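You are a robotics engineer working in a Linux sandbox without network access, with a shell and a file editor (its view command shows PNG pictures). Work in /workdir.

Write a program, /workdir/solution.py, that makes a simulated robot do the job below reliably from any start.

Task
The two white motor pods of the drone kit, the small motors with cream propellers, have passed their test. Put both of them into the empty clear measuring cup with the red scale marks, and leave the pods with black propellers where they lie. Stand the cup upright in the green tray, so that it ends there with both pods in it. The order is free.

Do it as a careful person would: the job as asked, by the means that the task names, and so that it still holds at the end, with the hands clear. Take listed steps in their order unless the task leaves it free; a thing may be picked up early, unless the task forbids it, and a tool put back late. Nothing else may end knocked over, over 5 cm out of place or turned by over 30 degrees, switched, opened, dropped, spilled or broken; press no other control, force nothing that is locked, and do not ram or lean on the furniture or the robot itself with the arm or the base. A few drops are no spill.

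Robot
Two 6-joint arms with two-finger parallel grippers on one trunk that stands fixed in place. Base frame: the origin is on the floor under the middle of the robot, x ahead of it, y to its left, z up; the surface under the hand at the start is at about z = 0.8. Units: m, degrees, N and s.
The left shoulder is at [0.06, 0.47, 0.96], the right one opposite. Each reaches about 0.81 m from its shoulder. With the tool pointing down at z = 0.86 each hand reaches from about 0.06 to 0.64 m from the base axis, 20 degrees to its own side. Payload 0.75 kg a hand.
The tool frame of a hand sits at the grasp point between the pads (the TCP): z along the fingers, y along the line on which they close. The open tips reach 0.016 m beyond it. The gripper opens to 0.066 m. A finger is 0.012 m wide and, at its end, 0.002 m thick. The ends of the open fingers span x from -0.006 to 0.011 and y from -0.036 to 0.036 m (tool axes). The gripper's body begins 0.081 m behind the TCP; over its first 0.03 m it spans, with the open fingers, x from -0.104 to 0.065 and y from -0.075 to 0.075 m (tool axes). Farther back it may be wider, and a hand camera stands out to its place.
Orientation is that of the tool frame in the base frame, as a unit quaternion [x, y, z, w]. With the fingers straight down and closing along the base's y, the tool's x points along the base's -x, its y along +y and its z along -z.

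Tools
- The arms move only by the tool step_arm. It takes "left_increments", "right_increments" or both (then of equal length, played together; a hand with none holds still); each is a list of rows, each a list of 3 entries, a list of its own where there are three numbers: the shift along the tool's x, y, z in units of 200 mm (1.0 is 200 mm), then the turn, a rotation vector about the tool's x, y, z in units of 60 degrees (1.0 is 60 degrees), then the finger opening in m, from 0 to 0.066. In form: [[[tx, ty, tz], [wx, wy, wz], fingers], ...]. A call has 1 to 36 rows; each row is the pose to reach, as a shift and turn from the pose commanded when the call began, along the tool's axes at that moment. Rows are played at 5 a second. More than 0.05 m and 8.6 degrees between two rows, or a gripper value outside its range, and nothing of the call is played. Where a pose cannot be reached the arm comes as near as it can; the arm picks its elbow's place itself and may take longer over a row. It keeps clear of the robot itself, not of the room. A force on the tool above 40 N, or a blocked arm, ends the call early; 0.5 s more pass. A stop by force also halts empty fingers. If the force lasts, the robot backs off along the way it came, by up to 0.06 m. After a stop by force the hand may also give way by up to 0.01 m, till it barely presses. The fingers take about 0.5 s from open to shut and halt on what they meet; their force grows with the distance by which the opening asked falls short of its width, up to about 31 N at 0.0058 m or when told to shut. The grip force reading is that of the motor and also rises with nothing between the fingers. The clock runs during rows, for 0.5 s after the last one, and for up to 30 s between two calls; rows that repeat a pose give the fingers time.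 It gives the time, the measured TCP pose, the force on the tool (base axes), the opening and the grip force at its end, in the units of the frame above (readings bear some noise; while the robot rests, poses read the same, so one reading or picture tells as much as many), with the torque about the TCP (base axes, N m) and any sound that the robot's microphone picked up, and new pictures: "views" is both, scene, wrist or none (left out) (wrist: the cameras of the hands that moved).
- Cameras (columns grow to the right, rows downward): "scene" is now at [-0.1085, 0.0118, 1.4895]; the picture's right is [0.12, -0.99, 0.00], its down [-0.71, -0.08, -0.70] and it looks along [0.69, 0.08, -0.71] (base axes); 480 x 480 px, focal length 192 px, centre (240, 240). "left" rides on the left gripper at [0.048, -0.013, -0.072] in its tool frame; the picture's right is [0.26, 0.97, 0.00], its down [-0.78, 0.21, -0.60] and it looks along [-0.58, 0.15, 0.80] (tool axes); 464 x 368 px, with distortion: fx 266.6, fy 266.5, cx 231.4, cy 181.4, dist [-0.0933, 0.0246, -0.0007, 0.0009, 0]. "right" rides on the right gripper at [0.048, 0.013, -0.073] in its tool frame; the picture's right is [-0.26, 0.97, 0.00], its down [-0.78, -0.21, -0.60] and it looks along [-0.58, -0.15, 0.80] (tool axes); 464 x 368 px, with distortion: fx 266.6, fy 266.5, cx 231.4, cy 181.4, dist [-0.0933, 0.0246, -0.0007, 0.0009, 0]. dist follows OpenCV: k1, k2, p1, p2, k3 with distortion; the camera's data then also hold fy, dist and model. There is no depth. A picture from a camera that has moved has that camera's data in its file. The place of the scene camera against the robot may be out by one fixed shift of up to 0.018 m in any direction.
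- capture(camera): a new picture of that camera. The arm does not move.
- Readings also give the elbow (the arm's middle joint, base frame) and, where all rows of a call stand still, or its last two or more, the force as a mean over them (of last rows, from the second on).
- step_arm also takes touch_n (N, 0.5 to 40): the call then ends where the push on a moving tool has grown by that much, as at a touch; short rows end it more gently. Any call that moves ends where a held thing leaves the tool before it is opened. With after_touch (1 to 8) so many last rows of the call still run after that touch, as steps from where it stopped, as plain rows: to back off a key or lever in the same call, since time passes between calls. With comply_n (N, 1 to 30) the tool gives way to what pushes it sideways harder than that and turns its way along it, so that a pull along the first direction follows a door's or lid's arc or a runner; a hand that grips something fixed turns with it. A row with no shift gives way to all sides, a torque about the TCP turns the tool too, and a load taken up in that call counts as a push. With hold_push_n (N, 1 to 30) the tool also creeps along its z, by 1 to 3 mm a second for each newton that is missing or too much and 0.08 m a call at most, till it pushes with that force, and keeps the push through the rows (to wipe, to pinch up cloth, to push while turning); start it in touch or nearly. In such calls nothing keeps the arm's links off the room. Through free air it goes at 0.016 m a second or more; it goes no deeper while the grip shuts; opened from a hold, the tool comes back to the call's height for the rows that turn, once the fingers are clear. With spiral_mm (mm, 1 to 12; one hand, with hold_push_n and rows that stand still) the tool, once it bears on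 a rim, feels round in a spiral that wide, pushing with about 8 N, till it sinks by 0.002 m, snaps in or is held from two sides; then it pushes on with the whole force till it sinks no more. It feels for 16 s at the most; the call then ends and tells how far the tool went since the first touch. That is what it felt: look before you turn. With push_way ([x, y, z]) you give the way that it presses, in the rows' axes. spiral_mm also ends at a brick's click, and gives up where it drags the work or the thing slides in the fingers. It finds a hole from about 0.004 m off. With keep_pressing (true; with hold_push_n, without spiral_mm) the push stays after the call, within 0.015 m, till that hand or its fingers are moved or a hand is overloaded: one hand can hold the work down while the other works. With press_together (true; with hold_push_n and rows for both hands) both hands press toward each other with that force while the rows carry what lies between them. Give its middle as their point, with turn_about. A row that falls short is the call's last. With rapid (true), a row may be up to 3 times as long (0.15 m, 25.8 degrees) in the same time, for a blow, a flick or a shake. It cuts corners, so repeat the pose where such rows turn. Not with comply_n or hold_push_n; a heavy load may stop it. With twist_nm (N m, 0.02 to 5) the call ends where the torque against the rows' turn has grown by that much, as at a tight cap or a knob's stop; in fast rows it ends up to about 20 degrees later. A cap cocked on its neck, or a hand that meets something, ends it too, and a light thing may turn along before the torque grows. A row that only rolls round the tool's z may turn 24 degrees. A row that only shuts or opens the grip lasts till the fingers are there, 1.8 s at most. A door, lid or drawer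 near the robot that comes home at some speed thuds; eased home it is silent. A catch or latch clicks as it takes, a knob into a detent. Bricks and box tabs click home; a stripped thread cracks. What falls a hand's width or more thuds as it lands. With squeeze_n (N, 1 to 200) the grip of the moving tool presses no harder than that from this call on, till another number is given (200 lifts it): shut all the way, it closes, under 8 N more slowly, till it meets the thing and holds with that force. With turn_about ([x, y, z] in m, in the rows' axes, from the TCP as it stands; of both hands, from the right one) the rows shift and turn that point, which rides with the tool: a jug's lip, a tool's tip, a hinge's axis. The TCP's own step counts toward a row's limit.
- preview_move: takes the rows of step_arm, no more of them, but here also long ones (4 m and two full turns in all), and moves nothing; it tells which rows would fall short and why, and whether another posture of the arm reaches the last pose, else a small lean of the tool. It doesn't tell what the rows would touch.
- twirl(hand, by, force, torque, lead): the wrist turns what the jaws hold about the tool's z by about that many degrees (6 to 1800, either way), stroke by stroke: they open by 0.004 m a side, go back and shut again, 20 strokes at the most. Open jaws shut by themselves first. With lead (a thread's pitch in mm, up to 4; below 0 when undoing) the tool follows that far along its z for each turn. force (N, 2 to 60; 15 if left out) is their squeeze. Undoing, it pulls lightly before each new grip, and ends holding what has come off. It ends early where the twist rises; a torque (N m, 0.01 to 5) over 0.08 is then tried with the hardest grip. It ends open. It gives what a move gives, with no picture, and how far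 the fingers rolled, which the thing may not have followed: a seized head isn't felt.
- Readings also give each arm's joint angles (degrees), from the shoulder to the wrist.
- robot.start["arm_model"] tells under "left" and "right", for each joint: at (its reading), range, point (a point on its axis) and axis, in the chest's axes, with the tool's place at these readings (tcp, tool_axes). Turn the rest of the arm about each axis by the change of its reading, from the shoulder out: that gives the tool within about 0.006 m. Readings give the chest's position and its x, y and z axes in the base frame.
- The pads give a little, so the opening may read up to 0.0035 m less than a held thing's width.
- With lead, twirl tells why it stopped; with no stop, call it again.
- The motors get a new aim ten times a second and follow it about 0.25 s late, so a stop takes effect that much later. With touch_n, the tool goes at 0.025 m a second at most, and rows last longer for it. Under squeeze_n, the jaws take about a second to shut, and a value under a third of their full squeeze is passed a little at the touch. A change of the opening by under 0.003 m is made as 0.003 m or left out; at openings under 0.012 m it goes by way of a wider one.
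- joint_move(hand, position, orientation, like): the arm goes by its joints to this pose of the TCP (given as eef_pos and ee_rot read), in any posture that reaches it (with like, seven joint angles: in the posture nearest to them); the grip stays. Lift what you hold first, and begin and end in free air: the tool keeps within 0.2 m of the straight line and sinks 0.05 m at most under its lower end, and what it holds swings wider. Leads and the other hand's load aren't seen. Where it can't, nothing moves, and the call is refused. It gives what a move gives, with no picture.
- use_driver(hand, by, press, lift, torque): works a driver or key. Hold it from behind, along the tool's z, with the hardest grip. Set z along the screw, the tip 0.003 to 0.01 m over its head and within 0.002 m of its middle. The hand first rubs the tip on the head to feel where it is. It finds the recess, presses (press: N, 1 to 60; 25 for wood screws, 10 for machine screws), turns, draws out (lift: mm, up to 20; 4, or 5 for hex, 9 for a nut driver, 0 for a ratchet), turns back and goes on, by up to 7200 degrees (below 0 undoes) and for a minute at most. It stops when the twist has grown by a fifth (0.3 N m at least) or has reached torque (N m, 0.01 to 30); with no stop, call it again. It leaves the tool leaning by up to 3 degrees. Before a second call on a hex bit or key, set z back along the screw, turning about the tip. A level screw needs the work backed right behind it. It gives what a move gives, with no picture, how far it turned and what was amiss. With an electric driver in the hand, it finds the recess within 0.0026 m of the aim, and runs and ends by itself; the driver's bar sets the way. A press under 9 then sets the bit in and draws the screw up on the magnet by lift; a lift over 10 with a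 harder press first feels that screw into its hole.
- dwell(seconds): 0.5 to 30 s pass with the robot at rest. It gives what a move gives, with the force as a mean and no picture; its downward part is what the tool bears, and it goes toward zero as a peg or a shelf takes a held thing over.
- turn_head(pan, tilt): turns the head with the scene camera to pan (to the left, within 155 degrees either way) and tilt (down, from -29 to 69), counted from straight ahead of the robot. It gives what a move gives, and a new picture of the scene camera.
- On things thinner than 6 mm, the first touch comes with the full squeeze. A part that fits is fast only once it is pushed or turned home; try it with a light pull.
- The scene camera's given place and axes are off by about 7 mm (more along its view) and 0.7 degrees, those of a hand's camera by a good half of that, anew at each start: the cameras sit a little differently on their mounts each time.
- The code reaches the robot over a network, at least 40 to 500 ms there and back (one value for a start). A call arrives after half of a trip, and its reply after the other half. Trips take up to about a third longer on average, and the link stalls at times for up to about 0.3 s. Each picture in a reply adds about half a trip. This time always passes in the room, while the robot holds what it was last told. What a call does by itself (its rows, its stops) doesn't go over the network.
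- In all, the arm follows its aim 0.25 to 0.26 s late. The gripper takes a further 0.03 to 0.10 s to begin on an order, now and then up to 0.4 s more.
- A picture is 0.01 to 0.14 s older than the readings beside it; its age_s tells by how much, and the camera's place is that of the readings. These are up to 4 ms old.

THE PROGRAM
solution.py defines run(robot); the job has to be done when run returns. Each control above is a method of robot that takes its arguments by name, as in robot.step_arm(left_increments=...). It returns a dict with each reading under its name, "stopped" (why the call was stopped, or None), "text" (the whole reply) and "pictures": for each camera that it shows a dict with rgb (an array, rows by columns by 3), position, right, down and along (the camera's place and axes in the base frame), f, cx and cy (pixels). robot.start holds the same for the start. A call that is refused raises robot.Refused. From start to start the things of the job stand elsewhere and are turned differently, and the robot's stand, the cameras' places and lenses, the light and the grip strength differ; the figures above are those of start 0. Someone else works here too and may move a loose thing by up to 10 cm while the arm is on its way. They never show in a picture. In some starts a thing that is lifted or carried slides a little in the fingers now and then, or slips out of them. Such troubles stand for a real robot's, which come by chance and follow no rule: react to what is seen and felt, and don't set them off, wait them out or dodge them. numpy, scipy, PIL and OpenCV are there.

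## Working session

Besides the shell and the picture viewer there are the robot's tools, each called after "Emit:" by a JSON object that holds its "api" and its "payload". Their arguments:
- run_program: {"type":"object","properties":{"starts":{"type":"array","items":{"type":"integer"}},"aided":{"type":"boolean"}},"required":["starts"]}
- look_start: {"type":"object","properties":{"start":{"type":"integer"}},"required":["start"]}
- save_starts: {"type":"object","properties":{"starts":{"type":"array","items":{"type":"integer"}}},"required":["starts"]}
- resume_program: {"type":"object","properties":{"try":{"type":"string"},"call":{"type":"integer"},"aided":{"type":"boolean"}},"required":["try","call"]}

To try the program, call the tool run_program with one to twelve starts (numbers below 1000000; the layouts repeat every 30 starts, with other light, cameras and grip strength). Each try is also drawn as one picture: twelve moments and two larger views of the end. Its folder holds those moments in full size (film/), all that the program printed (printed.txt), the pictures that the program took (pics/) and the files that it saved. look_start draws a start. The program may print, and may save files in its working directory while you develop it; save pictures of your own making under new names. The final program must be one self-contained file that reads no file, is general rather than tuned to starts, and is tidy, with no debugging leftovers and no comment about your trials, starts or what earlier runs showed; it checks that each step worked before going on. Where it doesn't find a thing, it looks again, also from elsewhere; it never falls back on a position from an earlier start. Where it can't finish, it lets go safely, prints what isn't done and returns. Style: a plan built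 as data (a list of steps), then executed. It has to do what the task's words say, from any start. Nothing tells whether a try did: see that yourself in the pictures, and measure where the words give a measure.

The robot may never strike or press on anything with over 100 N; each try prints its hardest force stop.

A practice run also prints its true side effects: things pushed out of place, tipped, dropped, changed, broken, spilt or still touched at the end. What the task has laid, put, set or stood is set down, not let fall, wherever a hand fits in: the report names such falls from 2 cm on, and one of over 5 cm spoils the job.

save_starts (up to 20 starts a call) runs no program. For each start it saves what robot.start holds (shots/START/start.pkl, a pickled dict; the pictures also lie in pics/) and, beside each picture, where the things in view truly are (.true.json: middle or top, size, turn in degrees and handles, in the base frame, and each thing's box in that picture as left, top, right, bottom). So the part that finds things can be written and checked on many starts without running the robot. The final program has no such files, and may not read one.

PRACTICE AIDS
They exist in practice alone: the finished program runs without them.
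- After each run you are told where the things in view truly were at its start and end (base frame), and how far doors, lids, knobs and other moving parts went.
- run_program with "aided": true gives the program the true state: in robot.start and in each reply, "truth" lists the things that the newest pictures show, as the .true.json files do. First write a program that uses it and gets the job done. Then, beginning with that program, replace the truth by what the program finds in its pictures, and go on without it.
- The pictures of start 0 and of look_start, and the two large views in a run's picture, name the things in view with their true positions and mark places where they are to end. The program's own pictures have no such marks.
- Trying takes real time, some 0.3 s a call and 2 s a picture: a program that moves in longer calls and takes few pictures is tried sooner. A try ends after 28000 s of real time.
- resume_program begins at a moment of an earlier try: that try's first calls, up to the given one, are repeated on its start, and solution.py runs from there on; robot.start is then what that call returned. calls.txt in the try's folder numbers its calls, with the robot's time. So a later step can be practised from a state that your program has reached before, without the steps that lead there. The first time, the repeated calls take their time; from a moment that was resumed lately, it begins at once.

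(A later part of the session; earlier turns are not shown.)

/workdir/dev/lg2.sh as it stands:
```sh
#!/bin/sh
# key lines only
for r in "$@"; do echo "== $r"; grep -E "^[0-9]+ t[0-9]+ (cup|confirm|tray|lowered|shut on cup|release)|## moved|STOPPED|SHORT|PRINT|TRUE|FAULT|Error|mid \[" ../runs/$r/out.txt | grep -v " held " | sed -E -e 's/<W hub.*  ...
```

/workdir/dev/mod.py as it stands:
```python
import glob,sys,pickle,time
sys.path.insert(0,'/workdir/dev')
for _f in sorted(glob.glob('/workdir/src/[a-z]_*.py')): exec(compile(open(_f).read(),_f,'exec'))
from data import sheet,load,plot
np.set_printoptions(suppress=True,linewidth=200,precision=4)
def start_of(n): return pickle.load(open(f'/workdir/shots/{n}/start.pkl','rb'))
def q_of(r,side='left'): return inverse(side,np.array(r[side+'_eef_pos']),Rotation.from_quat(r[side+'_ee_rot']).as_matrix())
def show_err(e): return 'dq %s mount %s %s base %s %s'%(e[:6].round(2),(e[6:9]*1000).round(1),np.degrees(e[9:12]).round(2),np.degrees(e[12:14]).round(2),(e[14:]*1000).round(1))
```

View /workdir/runs/043_start114/film.png

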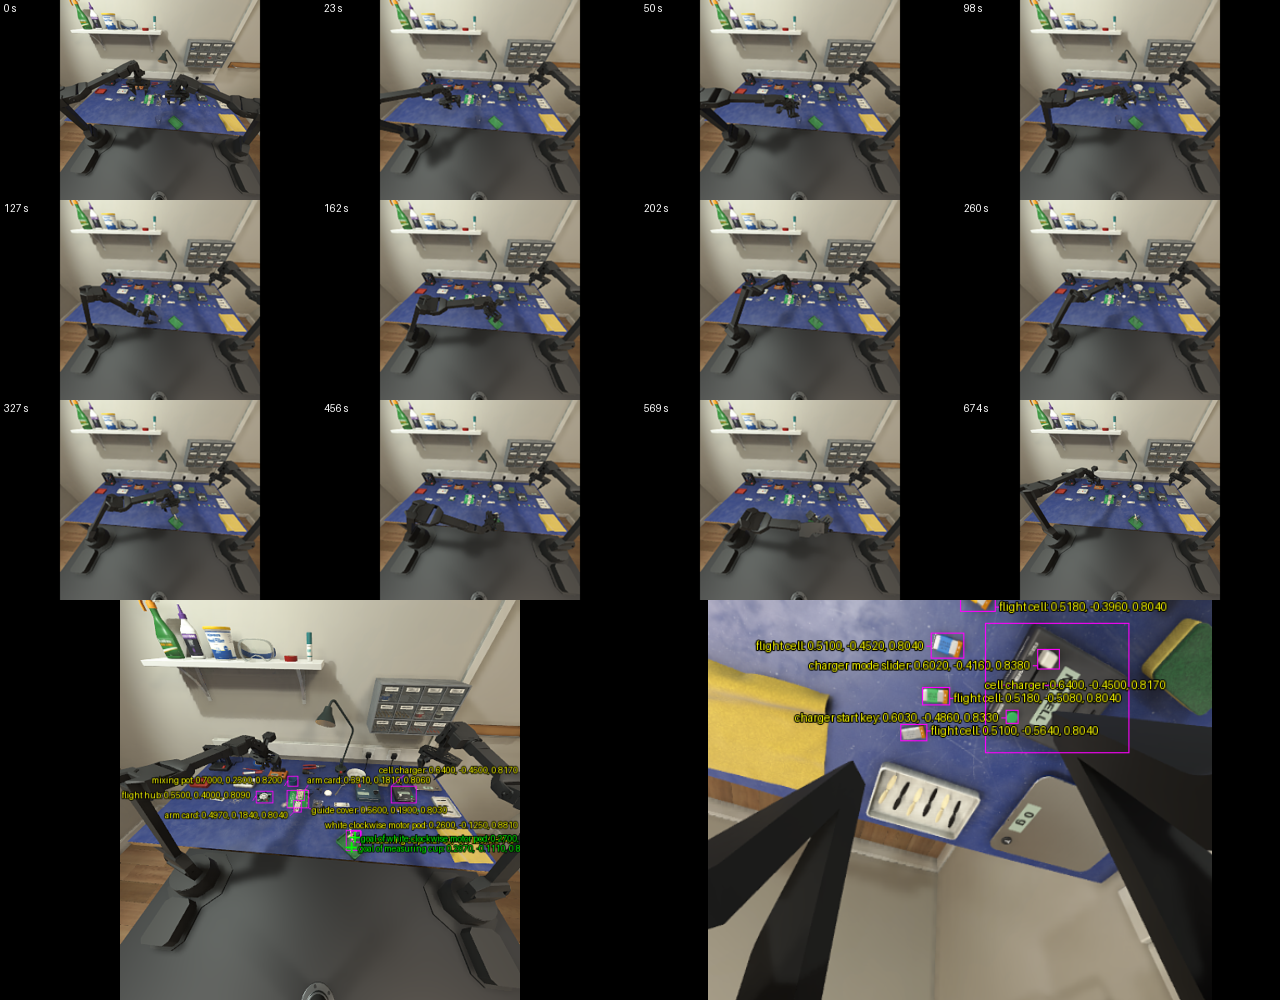

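```bash
cd /workdir; cat src/e_pods.py src/g_plans.py
```

```text
# ---------------------------------------------------------------- the pods
# A pod's frame has its origin at the propeller's hub, z along the shaft and x toward the middle of the guard.

GUARD_RADIUS, GUARD_LEVEL, GUARD_SPAN, BLADE_LEVEL, SLEEVE_LEVEL = 0.034, 0.002, 55.0, -0.0015, -0.028
POD_MIDDLE, POD_BALANCE = np.array([0.015, 0.0, -0.0185]), np.array([0.003, 0.0, -0.018])
BODY = np.array([[-39, 3.9], [-36, 4.6], [-31, 5.1], [-26, 5.4], [-20, 5.5], [-15, 5.7], [-11, 3.7], [-7, 3.7]]) / 1000
ON_THE_BENCH, IN_THE_CUP = (0.0, 0.062), (0.03, 0.13)
LEAST_HELD = 0.1


def guard_arc(degrees):
    a = np.radians(degrees)
    return np.stack([GUARD_RADIUS * np.cos(a), GUARD_RADIUS * np.sin(a), GUARD_LEVEL + 0 * a], -1)


def struts(count):
    t = np.linspace(0.08, 0.96, count)[:, None]
    curve = np.hstack([(1 - t) ** 3, 3 * t * (1 - t) ** 2, 3 * t * t * (1 - t), t ** 3]) @ np.array(
        [[3.2, 6.2, -18.8], [11.3, 9.2, -14.4], [26.0, 14.1, -18.4], [30.0, 15.4, 1.2]]) / 1000
    return [curve, curve * [1, -1, 1]]


def sections(line, width, depth, across=(0.1, 1.0, 0.2)):
    """Elliptic cross-sections along a line: the middle and two half axes of each."""
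    way = unit(np.gradient(line, axis=0))
    second = unit(np.cross(way, across))
    return np.stack([line, np.cross(second, way) * np.reshape(width, (-1, 1)), second * np.reshape(depth, (-1, 1))], 1)


def guard_sections():
    arc = sections(guard_arc(np.linspace(1 - GUARD_SPAN, GUARD_SPAN - 1, 23)), 0.0016, 0.0007, UP)
    return np.concatenate([arc] + [sections(line, 0.0011, 0.0011) for line in struts(11)])


def body_sections():
    level = np.linspace(-0.036, -0.013, 10)
    radius = np.interp(level, BODY[:6, 0], BODY[:6, 1])
    hub = [[-0.001 * UP, 0.0027 * np.eye(3)[n], 0.0027 * np.eye(3)[n - 1]] for n in range(3)]
    return np.concatenate([sections(level[:, None] * UP, radius, radius), hub])


def clamp_sections(toward):
    """The black band round the body, on the side that faces this way."""
    a = np.arctan2(toward[1], toward[0]) + np.radians(np.linspace(-60, 60, 9))
    return sections(np.c_[0.0058 * np.cos(a), 0.0058 * np.sin(a), -0.0227 + 0 * a], 0.0006, 0.0006, UP)


def blade_sections(degrees):
    out = np.linspace(0.006, 0.027, 7)
    width = np.interp(out, [0.006, 0.013, 0.02, 0.027], [0.003, 0.0043, 0.0041, 0.0028])
    blade = sections(np.c_[out, 0 * out, BLADE_LEVEL + 0 * out], width, 0.0005, [0.0, 0.96, -0.28])
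    return np.concatenate([blade @ turn(2, degrees + half).T for half in (0, 180)])


def pod_balls(blade):
    """The pod as small balls (x, y, z, radius); the first 25 are the guard's arc, the last 16 the propeller."""
    out = np.r_[np.linspace(-0.0283, -0.005, 8), np.linspace(0.005, 0.0283, 8)]
    parts = [(guard_arc(np.linspace(-GUARD_SPAN, GUARD_SPAN, 25)), 0.0012), (np.concatenate(struts(13)), 0.0012),
             (BODY[:, :1] * UP, BODY[:, 1]), (-0.001 * UP[None], 0.0026),
             (out[:, None] * turn(2, blade)[:, 0] + BLADE_LEVEL * UP, 0.0022)]
    return np.concatenate([np.c_[middles, np.broadcast_to(radius, len(middles))] for middles, radius in parts])


def climb(score, spread, rounds, count=96):
    """Random search, from zeros, for the few numbers with the best score."""
    chance, mean, scatter = np.random.default_rng(0), np.zeros(len(spread)), np.diag(np.square(spread))
    for _ in range(rounds):
        tries = chance.multivariate_normal(mean, scatter, count, method="eigh")
        best = tries[np.argsort(-score(tries))[:count // 8]]
        scatter, mean = 0.45 * scatter + 0.55 * (best - mean).T @ (best - mean) / len(best), best.mean(0)
    return mean


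@lru_cache(28)
def dark_and_pale(view, blur):
    """Two measures of each pixel: one high for black things, one high for white and cream things."""
    r, g, b = np.moveaxis(view.rgb.astype(np.float32), -1, 0)
    tones = np.stack([-np.log(0.1 * r + 0.4 * g + 0.5 * b + 10), 1.6 * np.log(r + 20) - 0.6 * np.log(b + 20)], -1)
    return cv2.GaussianBlur(tones, (0, 0), 0.55 * blur)


class Pod:
    """A motor pod: its pose, the angle of its propeller, its colour and how well its guard showed."""

    def __init__(self, place, axes, blade=0.0, white=None):
        self.place, self.axes, self.blade, self.white, self.score = place, axes, blade, white, 0.0

    def at(self, local):
        return self.place + local @ self.axes.T

    def balls(self):
        balls = pod_balls(self.blade)
        return np.c_[self.at(balls[:, :3]), balls[:, 3]]

    def copy(self):
        return Pod(self.place, self.axes, self.blade, self.white)

    def carried(self, pose):
        """The same pod, taken from the frame with this pose into the frame around it."""
        return Pod(pose[0] + pose[1] @ self.place, pose[1] @ self.axes, self.blade, self.white)

    def nudged(self, by):
        axes = self.axes @ spin(by[..., 3:] / 0.025)
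        return self.at(POD_MIDDLE) + by[..., :3] - axes @ POD_MIDDLE, axes

    def keep_near(self, spread, point=None):
        """A penalty for poses away from this one, and a stiffer one for moving a point that is held."""
        marks = np.array([[0.0, 0.0, -0.035], [0.02, 0.028, 0.0], [0.02, -0.028, 0.0]])
        if point is not None:
            marks = np.r_[marks, [(point - self.place) @ self.axes] * 6]
        start = self.at(marks)

        def penalty(places, axes):
            moved = np.linalg.norm(places[:, None] + marks @ flipped(axes) - start, axis=-1)
            return 0.008 * np.log1p((moved / spread) ** 2).sum(1)
        return penalty

    def outline(self, view, parts, blur):
        """Points just outside and just inside both edges of each cross-section, as this view sees it."""
        ray = parts[:, 0] - (view.place - self.place) @ self.axes
        across = unit(np.cross(unit(np.cross(parts[:, 1], parts[:, 2])), ray))
        half = np.hypot((across * parts[:, 1]).sum(1), (across * parts[:, 2]).sum(1))
        pixel = blur * np.linalg.norm(ray, axis=1) / view.focal[0]
        inside, outside = np.maximum(half - pixel, 0), np.maximum(half, 0.6 * pixel) + pixel
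        return (parts[:, 0] + np.stack([-outside, -inside, inside, outside])[..., None] * across).astype(np.float32)

    def matcher(self, views, parts, pale, blur):
        """A function that tells for many nudges how well these parts then stand out from their background."""
        outlines = [self.outline(view, parts, blur).reshape(-1, 3) for view in views]

        def match(by):
            places, axes = self.nudged(by)
            total, count = 0.0, 0.0
            for view, outline in zip(views, outlines):
                local = outline @ (flipped(axes) @ view.axes).astype(np.float32)
                local += ((places - view.place) @ view.axes)[:, None]
                uv = view.pixels(local).reshape(len(by), 4, -1, 2)
                tones = sample(dark_and_pale(view, blur), uv)
                tone = np.where(pale, tones[..., 1], tones[..., 0])
                a, b = np.tanh(2 * (tone[:, 1] - tone[:, 0])), np.tanh(2 * (tone[:, 2] - tone[:, 3]))
                seen = view.sees(uv[:, 0]) & view.sees(uv[:, 3])
                total, count = total + ((a + b + 2 * np.minimum(a, b)) / 4 * seen).mean(1), count + seen.mean(1)
            return total / (0.75 * count + 0.25 * max(count.max(), 0.4 * len(views)))
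        return match

    def shows(self, views, parts, pale):
        return float(self.matcher(views, parts, pale, 1)(np.zeros((1, 6)))[0])

    def parts(self):
        parts = guard_sections()
        guard = len(parts)
        if self.white is not None:
            parts = np.concatenate([parts, body_sections(), blade_sections(self.blade)])
        return parts, (np.arange(len(parts)) >= guard) & bool(self.white)

    def fit(self, views, blurs=(2, 1), penalty=lambda places, axes: 0.0):
        for blur in blurs:
            match = self.matcher(views, *self.parts(), blur)
            by = climb(lambda by: match(by) - penalty(*self.nudged(by)), [0.0006 * blur] * 6,
                       7 if len(views) > 3 else 16)
            self.place, self.axes = self.nudged(by)
        self.score = self.shows(views, guard_sections(), False)
        return self

    def is_clear(self, views):
        """Whether guard, body and propeller all show where this pose puts them."""
        rest = self.shows(views, body_sections(), self.white) + self.shows(views, blade_sections(self.blade), self.white)
        return self.score > 0.2 and rest > 0.3 and self.score + rest > 0.65

    def overlaps(self, other):
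        if np.linalg.norm(self.place - other.place) < 0.006:
            return True
        return (cKDTree(other.balls()[:, :3]).query(self.balls()[:60, :3])[0] < 0.003).mean() > 0.35

    def find_blade(self, views, white, angles):
        """The best of these propeller angles for a pod of this colour, and how well it shows."""
        scores = [self.shows(views, blade_sections(angle), white) for angle in angles]
        return float(angles[np.argmax(scores)]), max(scores)

    def find_colour(self, views):
        found = {white: self.find_blade(views, white, np.arange(-90, 90, 6)) for white in (True, False)}
        self.white = max(found, key=lambda white: found[white][1] + self.shows(views, body_sections(), white))
        self.blade, _ = self.find_blade(views, self.white, found[self.white][0] + np.arange(-4, 5, 2))


class Pinched(Pod):
    """A white pod in the tool frame, held by its guard, which can slide and roll between the pads but stays between them."""

    SLACK = np.array([0.0015, 0.0004, 0.001, 0.002, 0.003])

    def __init__(self, pod):
        degrees = np.arange(-GUARD_SPAN, GUARD_SPAN + 1)
        arc = pod.at(guard_arc(degrees))
        nearest = np.argmin(np.abs(arc[:, 0]) + 0.3 * np.abs(arc[:, 2] - TIP + 0.003))
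        flatten = spin(np.cross(pod.axes[:, 2], [0.0, np.sign(pod.axes[1, 2]), 0.0]))
        super().__init__(arc[nearest] * [1, 0, 1] + flatten @ (pod.place - arc[nearest]), flatten @ pod.axes, pod.blade, True)
        self.pinched = degrees[nearest]

    def nudged(self, by):
        pivot, tangent = self.at(guard_arc(self.pinched)), self.axes @ turn(2, self.pinched)[:, 1]
        swing = spin(by[..., 3:4] / 0.03 * np.eye(3)[1]) @ spin(by[..., 4:5] / 0.03 * tangent)
        return pivot + by[..., :3] + swing @ (self.place - pivot), swing @ self.axes

    def follow(self, view):
        """Take the pose that a view, given in the tool frame, shows, if it shows the pod at all."""
        body, total = body_sections(), np.zeros(5)
        parts = [(guard_sections(), False, 2), (clamp_sections((view.place - self.place) @ self.axes), False, 2),
                 (body[:-3], True, 2), (body[-3:], True, 1)]
        for blur in (5, 3, 1.7, 1):
            matchers = [(self.matcher([view], part, pale, blur), weight / 7) for part, pale, weight in parts]

            def match(by):
                return sum(weight * matcher(by) for matcher, weight in matchers)
            total += climb(lambda by: match(total + by) - 0.03 * np.log1p(((total + by) / self.SLACK) ** 2).sum(1),
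                           self.SLACK * blur / 3.5, 9, 160)
        self.score = float(match(total[None])[0])
        if self.score > LEAST_HELD:
            self.place, self.axes = self.nudged(total)


def balls_of(things):
    return np.concatenate([np.zeros((0, 4))] + [thing.balls() for thing in things])


def stands_out(tone, size):
    """By how much things narrower than size pixels rise above what is around them."""
    return cv2.morphologyEx(tone, cv2.MORPH_TOPHAT, cv2.getStructuringElement(cv2.MORPH_ELLIPSE, (size, size)))


def thin_dark_lines(view):
    return np.clip((stands_out(dark_and_pale(view, 1)[..., 0], 7) - 0.06) / 0.4, 0, 1)


def pod_clues(view, known):
    """How much each pixel looks like a guard and like a white body; what belongs to known pods is played down."""
    clues = np.dstack([thin_dark_lines(view), np.clip(stands_out(dark_and_pale(view, 2)[..., 1], 23) / 0.9, 0, 1)])
    return np.where(view.cover(balls_of(known), 0.001)[..., None], np.minimum(clues, np.float32(0.3)), clues)


def guess_pods(views, low, high, known, white, chance):
    """Likely poses of pods in a box: arcs through places that look dark and thin from all sides, with a white body if asked."""
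    step = 0.0013
    grid = np.stack(np.meshgrid(*[np.arange(a, b, step, np.float32) for a, b in zip(low, high)], indexing="ij"), -1)
    total, seen = 0.0, np.float32(0)
    for view in views:
        uv = view.project(grid)
        visible = view.sees(uv)[..., None]
        total, seen = total + visible * sample(pod_clues(view, known), uv), seen + visible
    lines, bodies = np.moveaxis(total / np.maximum(seen + 0.3, 0.5 * len(views) + 1), -1, 0)
    thickest = ndimage.maximum_filter(lines, 3)
    peaks = np.flatnonzero(lines >= thickest - 0.04)
    points = grid.reshape(-1, 3)[peaks[np.argsort(-lines.ravel()[peaks])[:1500]]]
    lines, bodies = np.pad(np.maximum(lines, thickest - 0.15) ** 2, 1), np.pad(white * 0.5 * bodies ** 2, 1)

    def value(volume, spots):
        index = np.clip(np.rint((spots - low) / step).astype(int) + 1, 0, np.array(volume.shape) - 1)
        return volume[index[..., 0], index[..., 1], index[..., 2]]

    pairs = cKDTree(points).query_pairs(0.054, output_type="ndarray")
    a, b = points[pairs[chance.permutation(len(pairs))[:200000]].T]
    half = np.linalg.norm(b - a, axis=1) / 2
    a, b, half = (v[half > 0.018][:40000] for v in (a, b, half))
    y = unit(b - a)
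    first, swing = unit(np.cross(y, chance.normal(size=y.shape))), np.radians(np.arange(0, 360, 15))[:, None, None]
    x = np.cos(swing) * first + np.sin(swing) * np.cross(y, first)
    hubs = (a + b) / 2 - x * np.sqrt(GUARD_RADIUS ** 2 - half ** 2)[:, None]
    x, y, hubs = x.reshape(-1, 3), np.broadcast_to(y, x.shape).reshape(-1, 3), hubs.reshape(-1, 3)
    for degrees, keep in (([-14, 0, 14], 30000), (np.linspace(-40, 40, 15), 1500)):
        score = sum(value(lines, hubs + along * x + across * y) for along, across, _ in guard_arc(np.array(degrees)))
        shaft = (SLEEVE_LEVEL - GUARD_LEVEL) * np.cross(x, y)
        score = score / len(degrees) + np.maximum(value(bodies, hubs + shaft), value(bodies, hubs - shaft))
        x, y, hubs = (v[np.argsort(-score)[:keep]] for v in (x, y, hubs))
    turns = np.array([turn(2, degrees) @ turn(0, flip) for degrees in range(-24, 25, 4) for flip in (0, 180)])
    axes = (np.stack([x, y, np.cross(x, y)], -1)[:, None] @ turns).reshape(-1, 3, 3)
    places = np.repeat(hubs, len(turns), 0) - GUARD_LEVEL * axes[..., 2]
    score = sum(value(lines, places + axes @ point) for point in guard_sections()[:, 0]) / len(guard_sections())
    score += 0.5 * value(bodies, places + SLEEVE_LEVEL * axes[..., 2])
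    score[places[:, 2] + np.minimum(axes[:, 2, 2] * BODY[0, 0], 0) < TABLE - 0.004] = 0
    guesses = []
    while len(guesses) < 12 and len(score) and score.max() > 0:
        best = np.argmax(score)
        guesses.append(Pod(places[best], axes[best]))
        score[(np.linalg.norm(places - places[best], axis=1) < 0.008) & (angle_between(axes, axes[best]) < 22)] = 0
    return guesses


def confirm_pods(views, guesses, known):
    """Those guesses that turn out to be further pods."""
    pods = list(known)
    for pod in sorted((guess.fit(views, (2,)) for guess in guesses), key=lambda pod: -pod.score):
        if pod.score > 0.1 and not any(pod.overlaps(other) for other in pods):
            pod.fit(views, (1,)).find_colour(views)
            if pod.fit(views, (1.5, 1)).is_clear(views) and not any(pod.overlaps(other) for other in pods):
                pods.append(pod)
    return pods[len(known):]


def recognise_pods(views, expected, known=()):
    """The pods, apart from those already known, that show where they are expected or close by."""
    guesses = [Pod(pod.place, pod.axes).fit(views, blurs) for pod in expected for blurs in ((), (4, 3))]
    return confirm_pods(views, guesses, known)[:len(expected) - len(known)]


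def detect_pods(views, middle, half, levels, known, most=4):
    """Further pods within a box, apart from those already known."""
    low, high = np.r_[middle[:2] - half, TABLE + levels[0]], np.r_[middle[:2] + half, TABLE + levels[1]]
    pods, chance, misses = [], np.random.default_rng(0), 0
    while misses < 3 and len(pods) < most:
        found = confirm_pods(views, guess_pods(views, low, high, known + pods, misses != 1, chance), known + pods)
        pods, misses = pods + found, misses + (not found)
    return sorted(pods, key=lambda pod: -pod.score)[:max(most, 0)]


def pods_in_cup(views, cup, expected):
    """The expected pods as they now lie in the cup. One that the other half hides is sought in what is left in sight."""
    found = []
    for _ in expected:
        found += recognise_pods(views, expected, found)
        found += detect_pods(views, cup.place, 0.07, IN_THE_CUP, found, len(expected) - len(found))
        if len(found) in (0, len(expected)):
            break
        views = [view.without(balls_of(found)) for view in views]
    balances = [pod.at(POD_BALANCE) for pod in found]
    return [pod for pod, at in zip(found, balances) if np.linalg.norm((at - cup.place)[:2]) < 0.05 and at[2] > TABLE + 0.03]


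# ---------------------------------------------------------------- choosing grasps and releases

PINCH_OPENING, RELEASE_OPENING, BODY_OPENING, STAND_OFF = 0.016, 0.010, 0.024, 0.03


def clearance(places, axes, opening, balls):
    """For each tool pose the least distance between the hand and these balls."""
    if not len(balls) or not len(places):
        return np.full(len(places), 1.0)
    return np.array([(hand_clearance((balls[:, :3] - place) @ frame, opening) - balls[:, 3]).min()
                     for place, frame in zip(places, axes)])


def grasp_clearance(place, axes, opening, width, balls):
    """The least distance between the hand and these balls while it comes in open and shuts to this width."""
    way_in = place - np.linspace(0, STAND_OFF, 3)[:, None] * axes[:, 2]
    shutting = [clearance([place], [axes], gap, balls)[0] for gap in np.arange(width, opening, 0.005)]
    return min(*shutting, clearance(way_in, [axes] * 3, opening, balls).min())


def grasp_room(arm, places, axes):
    """Joint room for coming in to these tool poses and lifting from them."""
    return np.min([arm.ease(places + way, axes) for way in (0.0, -STAND_OFF * axes[..., 2], 0.07 * UP)], 0)


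def plan_pinch(arm, pod, obstacles, least_gap):
    """The tool pose that pinches a pod's guard with the body in view of the camera, or None.

    Best is one end of the guard, taken squarely. Fingers that come askew turn the pod into line as they shut.
    """
    end, where, slant, depth, skew = every([-1, 1], [0, 45, 48, 51], np.arange(10, 181, 5), [0.004, 0.005, 0.006],
                                           np.arange(-36, 37, 12))
    ahead, closing = turn(2, -end * slant)[..., 0], -end[:, None] * UP
    square = pod.axes @ np.stack([np.cross(closing, ahead), closing, ahead], -1)
    axes, pinched = turn(2, skew) @ square, pod.at(guard_arc(end * where))
    places = pinched + (depth - TIP)[:, None] * axes[..., 2]
    fingers, body = hand_heights(places, axes, PINCH_OPENING)
    appeal = 500 * depth - 0.15 * np.minimum(np.abs(where - 48), 12) - 0.044 * np.abs(slant - 90) - 0.25 * np.abs(skew)
    fine = np.flatnonzero((fingers > 0.003) & (body > 0.025) & (axes[:, 2, 2] < -0.1) & ((where > 0) | (slant > 130)))
    room = grasp_room(arm, places[fine], axes[fine])
    appeal[fine] += 0.25 * np.minimum(room, 16)
    best, best_score = None, -np.inf
    for n in sorted(fine[room > 3], key=lambda n: -appeal[n]):
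        if appeal[n] + 8 < best_score:
            break
        shut = pinched[n] + (depth[n] - TIP) * square[n, :, 2]
        own = min(clearance([places[n]], [axes[n]], PINCH_OPENING, pod.balls())[0],
                  clearance([shut], [square[n]], 0.003, pod.balls()[25:])[0])
        others = grasp_clearance(places[n], axes[n], PINCH_OPENING, 0.003, obstacles)
        score = appeal[n] + 1000 * min(others, 0.005) + 1500 * min(own, 0.002)
        if others > least_gap and own > -0.002 and score > best_score:
            best, best_score = (places[n], axes[n]), score
    return best


def plan_lay_down(arm, held, near, obstacles):
    """The tool pose that lays a pod, held by its body, on its side at a free spot near a place, or None."""
    x, y, azimuth, tilt, roll = every(*[np.arange(-0.1, 0.11, 0.05)] * 2, np.arange(0, 360, 20), np.arange(0, 71, 10), [0, 180])
    spots, axes = np.c_[near[0] + x, near[1] + y, TABLE + 0 * x], tool_axes(azimuth, tilt, roll)
    places, rise = spots - axes @ held.at(POD_MIDDLE), axes[:, 2] @ held.axes
    fingers, body = hand_heights(places, axes, BODY_OPENING)
    lowest = (axes[:, 2] @ held.balls()[:-16, :3].T - held.balls()[:-16, 3]).min(1) + places[:, 2] - TABLE
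    lift = 0.004 - np.min([fingers, body - 0.022, lowest], 0)
    places[:, 2] += lift
    apart = cKDTree(obstacles[:, :2]).query(spots[:, :2])[0]
    fine = np.flatnonzero((rise[:, 2] > -0.5 * np.maximum(rise[:, 0], 0)) & (lift < 0.03) & (apart > 0.045))
    room = grasp_room(arm, places[fine], axes[fine])
    cost = 100 * np.hypot(x, y)[fine] + 500 * (lowest + lift)[fine] - 10 * rise[fine, 0] - np.minimum(room, 20)
    for n in fine[room > 6][np.argsort(cost[room > 6])]:
        if grasp_clearance(places[n], axes[n], BODY_OPENING, 0.011, obstacles) > 0.008:
            return places[n], axes[n]
    return None


def plan_turn_over(arm, pod, obstacles, least_gap):
    """Tool poses that take a pod by its body and lay it on its side, or None."""
    around, slant, roll = every(np.arange(0, 360, 15), np.arange(20, 91, 10), [0, 180])
    axes = pod.axes @ turn(2, around) @ turn(1, slant) @ turn(2, roll)
    places = pod.at(-0.033 * UP) + (0.011 - TIP) * axes[..., 2]
    fingers, body = hand_heights(places, axes, BODY_OPENING)
    room = np.where((fingers > 0.003) & (body > 0.025), grasp_room(arm, places, axes), -90)
    others = np.r_[obstacles, pod.balls()[pod_balls(0)[:, 3] < 0.003]]
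    cost = np.abs(around - 180) + np.abs(slant - 50) - 3 * np.minimum(room, 12)
    for n in sorted(np.flatnonzero(room > 3), key=cost.__getitem__):
        start = places[n], axes[n]
        if grasp_clearance(*start, BODY_OPENING, 0.011, others) > least_gap:
            if end := plan_lay_down(arm, pod.carried(undone(start)), pod.place, obstacles):
                return start, end
    return None


def plan_lift(pod, obstacles):
    """The upward direction in which a pod comes free of its neighbours best."""
    azimuth, tilt = every(np.arange(0, 360, 30), [0, 12, 24, 36])
    ways = (turn(2, azimuth) @ turn(1, tilt))[..., 2]
    if not len(obstacles):
        return UP
    balls, tree = pod.balls(), cKDTree(obstacles[:, :3])
    apart, nearest = tree.query(balls[:, :3] + ways[:, None, None] * np.linspace(0.003, 0.045, 15)[:, None, None])
    gaps = (apart - balls[:, 3] - obstacles[nearest, 3]).min(-1)
    return ways[np.argmax(np.minimum(gaps, 0.004).mean(1) - 0.00002 * tilt)]


BALL_SIZES, FINE_ELBOW = np.array([1.2, 2.2, 4.0, 5.8]), 32.0


def rest_heights(contents):
    """For balls of each size, on a millimetre grid round the cup's axis: the height at which they come to rest."""
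    x, y = np.meshgrid(np.arange(-110, 111.0), np.arange(-110, 111.0), indexing="ij")
    out, maps = np.hypot(x, y), []
    foot, rim, top = 1000 * (CUP_FOOT - CUP_WALL), 1000 * (CUP_RIM - CUP_WALL), 1000 * CUP_HEIGHT
    for size in BALL_SIZES + 0.5:
        on_rim = top + 0.8 * np.sqrt(np.maximum(size ** 2 - np.maximum(np.abs(out - rim - 0.5) - 0.5, 0) ** 2, 0))
        height = np.where(out < rim - size, (out + size - foot) * top / (rim - foot), np.where(out < rim + 1 + size, on_rim, 0))
        for ball in contents:
            overlap = (size + ball[3]) ** 2 - (x - ball[0]) ** 2 - (y - ball[1]) ** 2
            height = np.where(overlap > 0, np.maximum(height, ball[2] + 0.8 * np.sqrt(np.abs(overlap))), height)
        maps.append(height)
    return np.array(maps, np.float32)


class Release:
    """Finds how a held pod (given in the tool frame) sinks deepest into the cup, beside what is already there."""

    def __init__(self, arm, held, cup, contents, obstacles):
        self.arm, self.held, self.cup, self.obstacles = arm, held, cup, obstacles
        heights = rest_heights(1000 * (balls_of(contents) - np.r_[cup.place, 0]))
        self.windows = np.lib.stride_tricks.sliding_window_view(heights, (35, 35), (1, 2))
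        back, across, side = every([0.001, 0.004, 0.007, 0.01, 0.014, 0.018, 0.024], np.linspace(-1, 1, 5), [-1, 1])
        half, outer = (np.interp(back, FINGER[:, 0], FINGER[:, n]) for n in (1, 3))
        fingers = np.c_[across * (half - 0.001), side * (RELEASE_OPENING / 2 + outer - 0.0014), TIP - back, 0 * back + 0.0012]
        self.balance = held.at(POD_BALANCE)
        self.balls = 1000 * (np.r_[held.balls(), fingers] - np.r_[self.balance, 0])

    def room(self, axes, places=None):
        """Joint room with these tool axes, from over the cup down into it and out again; fine moves need a bent elbow."""
        places = self.cup.place + 0.07 * UP - axes @ self.balance if places is None else places
        room = np.min([self.arm.ease(places + way, axes, FINE_ELBOW) for way in (0.0, 0.05 * UP, -0.04 * axes[..., 2])], 0)
        return np.where((hand_heights(places, axes, RELEASE_OPENING)[1] > 0.025) & (axes[..., 2, 2] < -0.17), room, -90)

    def sink(self, axes):
        """For these tool axes: the cost (about the pod's height in millimetres) of the best place, and that place."""
        points = self.balls[:, :3] @ axes.T
        cell, size = np.rint(points[:, :2]).astype(int) + 110 - 17, np.abs(self.balls[:, 3:] - BALL_SIZES).argmin(1)
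        height = (self.windows[size, cell[:, 0], cell[:, 1]] - points[:, 2, None, None].astype(np.float32)).max(0)
        height = cv2.GaussianBlur(height, (0, 0), 1.2)
        x, y = np.mgrid[-17:18, -17:18]
        middle = 1000 * axes @ (self.held.at(POD_MIDDLE) - self.balance)
        cost = height + 0.5 * middle[2] + np.maximum(np.hypot(x, y) - 14, 0)
        cost += np.maximum(np.hypot(x + middle[0], y + middle[1]) - 14, 0)
        best = np.unravel_index(cost.argmin(), cost.shape)
        return cost[best], self.cup.place + np.array([x[best], y[best], height[best]]) / 1000 - axes @ self.balance

    def best(self, axes, extra):
        """The best tool pose with one of these tool axes, each with an extra cost."""
        near = self.room(axes) > -2
        if near.any():
            axes, (costs, places) = axes[near], map(np.array, zip(*map(self.sink, axes[near])))
            room = self.room(axes, places)
            costs = costs + extra[near] + 0.06 * np.maximum(12 - room, 0) ** 2
            for n in sorted(np.flatnonzero(room > 0), key=costs.__getitem__):
                way_out = [places[n], places[n] - 0.04 * axes[n, :, 2]]
                if clearance(way_out, [axes[n]] * 2, RELEASE_OPENING, self.obstacles).min() > 0.01:
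                    return places[n], axes[n]
        raise Trouble("no way to bring a pod into the cup")

    def anywhere(self, first):
        """The best pose of all; for the first pod, one that leaves the arm room to turn for the second."""
        yaw, forth, sideways = every(np.arange(0, 360, 10), np.radians(np.arange(-32, 33, 8)), np.radians(np.arange(-42, 47, 8)))
        hand = np.sign(self.held.axes[1, 2])
        axes = turn(2, yaw) @ spin(np.c_[-hand * sideways, forth, 0 * yaw]) @ self.held.axes.T
        later = np.min([self.room(turn(2, hand * degrees) @ axes) for degrees in (-75, -45)], 0)
        return self.best(axes, first * 0.3 * np.clip(14 - later, 0, 30))

    def near(self, axes, degrees):
        """The best pose with tool axes close to these."""
        turns = np.radians(np.transpose(every(*[[-degrees, 0, degrees]] * 3)))
        return self.best(spin(turns) @ axes, 4 * np.linalg.norm(turns, axis=1))


CUP_LIFT = TRAY_HEIGHT + 0.016


def plan_carry(arm, cup, goal, contents, obstacles, walls):
    """Tool poses that take the cup from the side and set it down at the goal, turned as suits the arm."""
    height, tilt, roll, azimuth = every([0.04, 0.046, 0.052], np.arange(35, 76, 5), [0, 180], np.arange(0, 360, 10))
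    axes = tool_axes(azimuth, tilt, roll)
    ends = [place + height[:, None] * UP for place in (cup.place, goal)]
    rooms = [np.min([arm.ease(places + way, axes) for way in (0.0, CUP_LIFT * UP, -0.06 * axes[..., 2])], 0) for places in ends]
    rooms[0][hand_heights(ends[0], axes, WIDE_OPEN)[1] < 0.012] = -90
    own, found = balls_of([cup] + contents), []
    for n in np.flatnonzero(rooms[0] > 4):
        way_in = ends[0][n] - np.arange(0, 0.07, 0.015)[:, None] * axes[n, :, 2]
        gap = min(clearance(way_in, [axes[n]] * 5, WIDE_OPEN, np.r_[own, obstacles]).min(),
                  clearance(way_in[:1], [axes[n]], 2 * cup_radius(height[n]), balls_of(contents))[0] + 0.001)
        for m in range(n - n % 36, n - n % 36 + 36):
            turned = abs((azimuth[m] - azimuth[n] + 180) % 360 - 180)
            if gap > -0.001 and rooms[1][m] > 2 and turned <= 90:
                score = 2000 * min(gap, 0.004) + 0.3 * min(rooms[0][n], 15) + 0.4 * min(rooms[1][m], 15) + 100 * height[n]
                found.append((score - 0.02 * turned, n, m))
    for _, n, m in sorted(found, reverse=True)[:3000]:
        start, end = (ends[0][n] + CUP_LIFT * UP, axes[n]), (ends[1][m] + CUP_LIFT * UP, axes[m])
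        way = arm.eye.joints_for(*between(start, end, np.linspace(0, 1, 40)))
        if joint_room(way).min() > 2 and np.abs(np.diff(way, axis=0)).max() < 9:
            if clearance([ends[1][m]], [axes[m]], WIDE_OPEN, walls)[0] > 0.004:
                return (ends[0][n], axes[n]), (ends[1][m], axes[m])
    raise Trouble("no way to carry the cup to the tray")
```

```bash
cd /workdir/dev; ./lg2.sh 043_start114 043_start100; tail -30 ../runs/043_start114/out.txt | cut -c1-220; cat sh.py
```

```text
== 043_start114
32 cup [0.256 0.046 0.8 ] 0.716 l 0.694|39 tray [ 0.263 -0.112 0.8 ] 45 0.846|44 cf 0.932 2|50 cf 0.824 1|53 shut on cup 0.052 25.3|57 tray below 1|59 lowered -0.000 sunk 0|72 cup [ 0.264 -0.112 0.803 ] 0.600 l 0.556|79 tray [ 0.263 -0.112 0.8 ] 45 0.850|109 cf 0.803 2|113 cf 0.774 1|117 cf 0.756 1|119 release pod 0.00 [ 2 -0 69.]|134 cup [ 0.264 -0.112 0.803 ] 0.532 l 0.517| pod 0.50 [ 5 -1 64.]|148 cf 0.753 2|152 cf 1 1|156 cf 0.831 1|159 release pod 0.00 [ -1 -15 87.]|173 cup [ 0.264 -0.112 0.803 ] 0.487 l 0.480|173 cup by pods [ 0.264 -0.112 0.803 ] 0.485 | pod 0.46 [ -4 -12 80.]| pod 0.31 [ 5 -3 62.]| pod 0.46 [ -4 -12 80.]| pod 0.31 [ 4 -3 62.]|178 ready pod 0.34 [ -3 -11 79.] shift 0.001 0.235|186 cf 0.762 2|190 cf 1 1|195 cf 0.925 1|196 release pod 0.00 [ -3 -11 81.]|211 cup [ 0.264 -0.114 0.803 ] 0.527 l 0.499| pod 0.42 [ -6 -11 78.]| pod 0.30 [ 4 -3 63.]|216 ready pod 0.36 [ -4 -12 78.] shift 0.000 0.237|225 cf 0.798 2|229 cf 1 1|233 cf 0.950 1|234 release pod 0.00 [ -2 -15 83.]|248 cup [ 0.265 -0.114 0.803 ] 0.531 l 0.517| pod 0.45 [ -5 -12 78.]| pod 0.35 [ 5 -3 63.]|254 ready pod 0.30 [ -5 -13 79.] shift 0.000 0.210|262 cf 0.838 2|266 cf 1 1|270 cf 0.910 1|271 release pod 0.00 [ -4 -11 81.]|285 cup [ 0.266 -0.113 0.803 ] 0.510 l 0.519| pod 0.43 [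 -7 -11 77.]| pod 0.31 [ 4 -4 63.]|PRINT Both white pods are in the cup, and the cup stands in the tray.|
== 043_start100
32 cup [0.431 0.017 0.8 ] 0.702 l 0.610|39 tray [ 0.286 -0.095 0.8 ] 15 0.829|44 cf 0.989 2|48 cf 0.886 1|51 shut on cup 0.052 22.6|57 tray below 1|59 lowered 0.001 sunk 0|72 cup [ 0.287 -0.095 0.803 ] 0.618 l 0.593|79 tray [ 0.286 -0.095 0.8 ] 15 0.833|134 cf 0.776 2|138 cf 1 1|142 cf 0.912 1|143 release pod 0.00 [ 2 2 68.]|157 cup [ 0.287 -0.095 0.803 ] 0.471 l 0.483|157 cup by pods [ 0.287 -0.095 0.803 ] 0.470 | pod 0.41 [ 5 -2 63.]| pod 0.41 [ 5 -1 63.]|171 cf 0.693 2|175 cf 1 1|179 cf 0.992 1|182 release pod 0.00 [ -0 -16 85.]|196 cup [ 0.287 -0.095 0.803 ] 0.445 l 0.511|196 cup by pods [ 0.287 -0.095 0.803 ] 0.447 | pod 0.37 [ 5 -1 63.]| pod 0.33 [ -3 -12 77.]| pod 0.37 [ 5 -1 63.]| pod 0.33 [ -3 -12 77.]|PRINT Both white pods are in the cup, and the cup stands in the tray.|
237 t556 STEP find the cup and see what is in it
248 t582 cup [ 0.2652 -0.1142  0.803 ] 0.5315 lately [ 0.265 -0.115  0.803] 0.5179
248 t582 contents 
      <W hub [ 0.2796 -0.114   0.8889] z [0.46 0.26 0.85] b -92 s 0.45 mid [ -5. -12.  78.] com [ 4. -6. 72.] up [ 0.53 -0.03  0.85]>
      <W hub [ 0.2756 -0.1056  0.8856] z [-0.15 -0.03  0.99] b -44 s 0.35 mid [ 5. -3. 63.] com [11.  7. 65.] up [-0.11  0.11  0.99]>
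248 t582 STEP pick up the other white pod
   settle (0.0025,) {} 5.5 calls 2 left [-0.5  0.8  0.6]
254 t597 ready <W hub [ 0.2796 -0.1166  0.8913] z [0.41 0.25 0.88] b -92 s 0.30 mid [ -5. -13.  79.] com [ 5. -8. 74.] up [0.48 0.03 0.88]> shift 0.0002148 0.2105
   settle () {} 0.5 calls 0 left [ 0.1  0.  -0.5]
257 t603 shut 0.0027
260 t608 held <W hub [ 0.2796 -0.1166  0.9503] z [0.46 0.25 0.85] b -92 s 0.00 mid [ -5. -13. 139.] com [  4.  -8. 133.] up [0.52 0.   0.85]> was <W hub [ 0.2801 -0.1141  0.9495] z [0.45 0.25 0.86] b -92 s 0.00 mid [ -4.
260 t608 STEP bring that one over the cup
262 t613 held <W hub [ 0.176  -0.1364  0.9406] z [ 0.45  0.81 -0.37] b -92 s 0.00> was <W hub [ 0.1779 -0.1374  0.9417] z [ 0.46  0.81 -0.38] b -92 s 0.00> 0.3522 0.0027
262 t613 confirm 0.838 2
265 t623 STEP put it into the cup as well
266 t623 held <W hub [ 0.2807 -0.1125  0.9365] z [0.47 0.26 0.84] b -92 s 0.00 mid [ -3. -12. 126.] com [  5.  -5. 120.] up [ 0.52 -0.12  0.84]> was <W hub [ 0.2809 -0.1131  0.9366] z [0.47 0.26 0.85] b -92 s 0.00 mid [ 
266 t623 confirm 1 1
   settle (0.0025,) {} 1.2 calls 0 left [ 1.  -0.6 -0.3]
270 t629 held <W hub [ 0.2803 -0.1143  0.9036] z [0.49 0.23 0.84] b -92 s 0.00 mid [ -4. -12.  93.] com [ 4. -6. 87.] up [ 0.53 -0.12  0.84]> was <W hub [ 0.2805 -0.1147  0.9036] z [0.49 0.23 0.84] b -92 s 0.00 mid [ -4.
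270 t629 confirm 0.9107 1
   settle () {'tries': 3} 0.5 calls 0 left [ 0.1  0.  -0.4]
271 t631 release <W hub [ 0.2805 -0.1126  0.8914] z [0.5  0.22 0.84] b -92 s 0.00 mid [ -4. -11.  81.] com [ 4. -4. 75.] up [ 0.52 -0.13  0.84]>
274 t638 STEP find the cup and see what is in it
285 t664 cup [ 0.266  -0.1138  0.803 ] 0.5104 lately [ 0.2655 -0.1148  0.803 ] 0.5193
285 t664 contents 
      <W hub [ 0.2758 -0.1106  0.8888] z [0.38 0.31 0.87] b -92 s 0.43 mid [ -7. -11.  77.] com [ 1. -4. 72.] up [ 0.49 -0.02  0.87]>
      <W hub [ 0.276  -0.105   0.8854] z [-0.15 -0.01  0.99] b -48 s 0.31 mid [ 4. -4. 63.] com [11.  6. 64.] up [-0.09  0.12  0.99]>
285 t664 STEP take the hand away
PRINT Both white pods are in the cup, and the cup stands in the tray.
end 287 674.2 cpu 66.240652514 [-0.0001 -0.0595 -0.2938  1.0625  0.5341 -0.021  -0.      0.003   0.0064  0.0023  0.0021 -0.0004 -0.0011  0.0038 -0.001 ]
from mod import *
L=pickle.load(open(f'../runs/{sys.argv[1]}/log.pkl','rb'))
P=[(i+1,c,p['rgb']) for i,e in enumerate(L) for c,p in (e[1].get('pictures') or {}).items() if c!='scene']
want=set()
for part in sys.argv[2].split(','):
    a=[int(x) for x in part.split('-')]; want|=set(range(a[0],a[-1]+1))
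P=[p for p in P if p[0] in want]
cols=int(sys.argv[3]) if len(sys.argv)>3 else 4
sheet([p[2] for p in P],cols,label=[f'{p[0]}' for p in P],gamma=0.75,scale=float(sys.argv[4]) if len(sys.argv)>4 else 0.85)
```

```bash
cd /workdir/dev; python sh.py 043_start114 275-285 3 1.0
```

```text
(no output)
```

View /tmp/a.png

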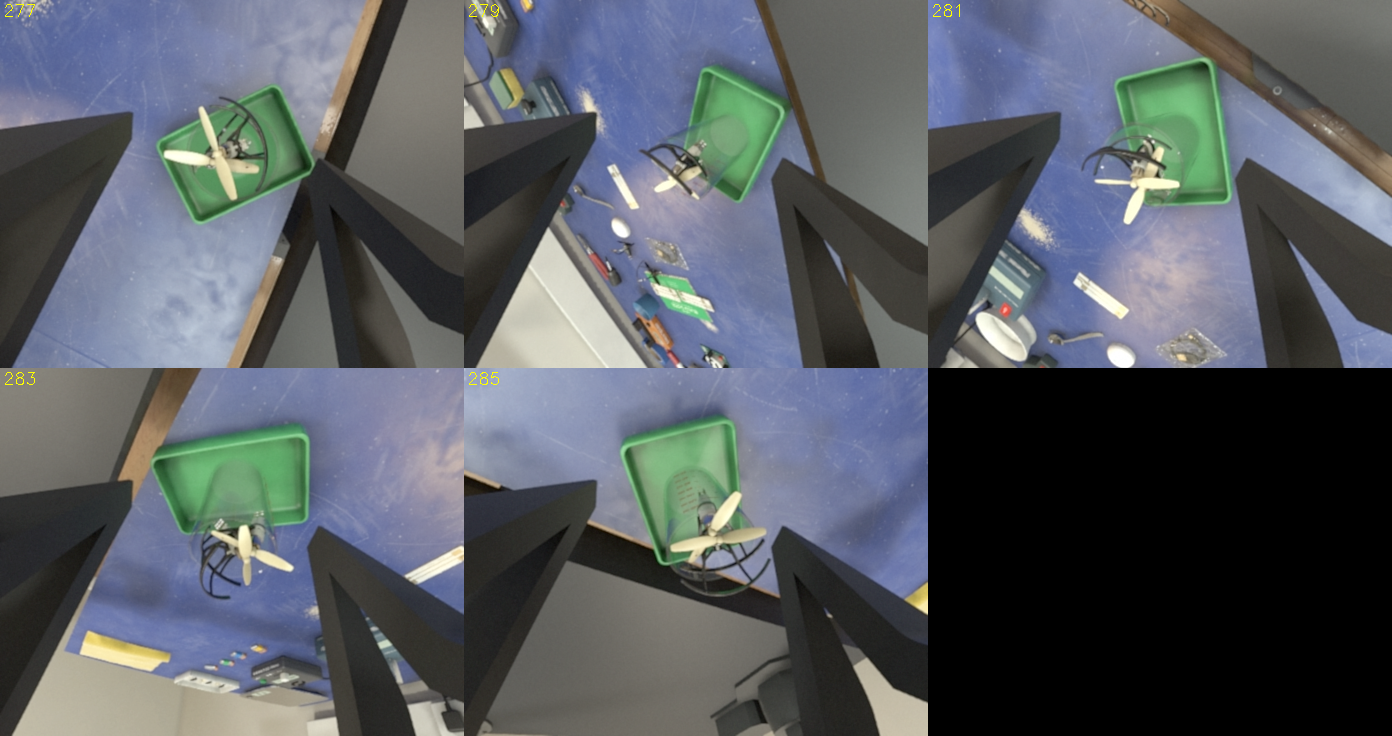

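```bash
cd /workdir/runs; for d in 03[3-9]_* 04[0-9]_*; do [ -f $d/out.txt ] || continue; s=${d##*start}; echo -n "$d L$((s%30)) "; grep -E "^[0-9]+ t[0-9]+ tray \[" $d/out.txt | tail -1 | sed -E 's/.*tray (\[[^]]*\]).*/\1/' | tr -d '\n'; echo -n " rel: "; grep -E " release " $d/out.txt | sed -E 's/.*mid \[ *-?[0-9]+\. +-?[0-9]+\. +([0-9]+)\.\].*/\1/' | tr '\n' ' '; echo -n " end: ";  grep -A2 -E " contents" $d/out.txt | tail -2 | grep mid | sed -E 's/.*mid \[ *-?[0-9]+\. +-?[0-9]+\. +([0-9]+)\.\].*/\1/' | tr '\n' ' '; echo; done | sort -t L -k2 -n
```

```text
033_start60 L0 [ 0.3124 -0.1147  0.8   ] rel: 66  end: 61 75 
041_start90 L0 [ 0.3344 -0.1065  0.8   ] rel: 68 83  end: 63 77 
033_start61 L1 [ 0.3076 -0.1032  0.8   ] rel: 77  end: 62 71 
041_start91 L1 [ 0.3058 -0.1117  0.8   ] rel: 68 77  end: 72 64 
033_start62 L2 [ 0.2463 -0.1164  0.8   ] rel:  end: 
034_start62 L2 [ 0.2675 -0.1063  0.8   ] rel: 65  end: 61 
035_start62 L2 [ 0.2459 -0.1168  0.8   ] rel: 65 80  end: 75 64 
041_start92 L2 [ 0.2473 -0.1162  0.8   ] rel: 69 75  end: 71 63 
041_start93 L3 [ 0.4064 -0.124   0.8   ] rel: 67 85 81 82  end: 77 62 
041_start94 L4 [ 0.3098 -0.1896  0.8   ] rel: 65 80  end: 63 73 
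033_start65 L5 [ 0.2765 -0.0099  0.8   ] rel:  end: 63 71 
041_start95 L5 [ 0.2771 -0.0105  0.8   ] rel: 67 75  end: 71 63 
033_start66 L6 [0.3564 0.0235 0.8   ] rel:  end: 82 
041_start96 L6 [0.3574 0.0218 0.8   ] rel: 68 76  end: 70 63 
033_start67 L7 [ 0.3629 -0.1132  0.8   ] rel:  end: 65 
036_start67 L7 [ 0.3462 -0.1042  0.8   ] rel: 65  end: 61 
037_start67 L7 [ 0.3634 -0.1131  0.8   ] rel: 64 78  end: 73 63 
042_start97 L7 [ 0.3614 -0.1127  0.8   ] rel: 66 86  end: 62 75 
033_start68 L8 [ 0.3277 -0.0396  0.8   ] rel: 80  end: 77 63 
042_start98 L8 [ 0.3286 -0.0383  0.8   ] rel: 68 83 82  end: 76 63 
042_start99 L9 [ 0.3456 -0.1525  0.8   ] rel: 66 83 81  end: 77 62 
042_start100 L10 [ 0.256  -0.0912  0.8   ] rel: 68 83  end: 78 
043_start100 L10 [ 0.2863 -0.0952  0.8   ] rel: 68 85  end: 63 77 
042_start101 L11 [ 0.3848 -0.1968  0.8   ] rel: 67 75  end: 63 71 
042_start102 L12 [ 0.3464 -0.1253  0.8   ] rel: 68 80  end: 73 63 
042_start103 L13 [ 0.4355 -0.1393  0.8   ] rel: 67 78  end: 63 72 
043_start104 L14 [0.3247 0.0272 0.8   ] rel: 66 76  end: 70 63 
043_start105 L15 [ 0.3384 -0.2032  0.8   ] rel: 68 80  end: 64 74 
043_start106 L16 [ 0.4714 -0.0681  0.8   ] rel: 67 76  end: 63 70 
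038_start107 L17 [ 0.3175 -0.0402  0.8   ] rel: 68 79  end: 64 73 
038_start108 L18 [ 0.2997 -0.0172  0.8   ] rel: 70 78  end: 64 72 
038_start109 L19 [ 0.2673 -0.132   0.8   ] rel: 66 80  end: 73 63 
038_start110 L20 [ 0.337  -0.0851  0.8   ] rel: 64 76  end: 70 62 
038_start111 L21 [ 0.3686 -0.0461  0.8   ] rel: 69 78  end: 71 62 
038_start112 L22 [ 0.2706 -0.0338  0.8   ] rel: 68 86 77  end: 70 61 
038_start113 L23 [ 0.2695 -0.1365  0.8   ] rel: 69 83  end: 63 72 
043_start114 L24 [ 0.2631 -0.1129  0.8   ] rel: 69 87 81 83 81  end: 77 63 
043_start115 L25 [ 0.3169 -0.1955  0.8   ] rel: 67 78  end: 70 62 
043_start116 L26 [ 0.3458 -0.0498  0.8   ] rel: 65 75  end: 71 63 
```

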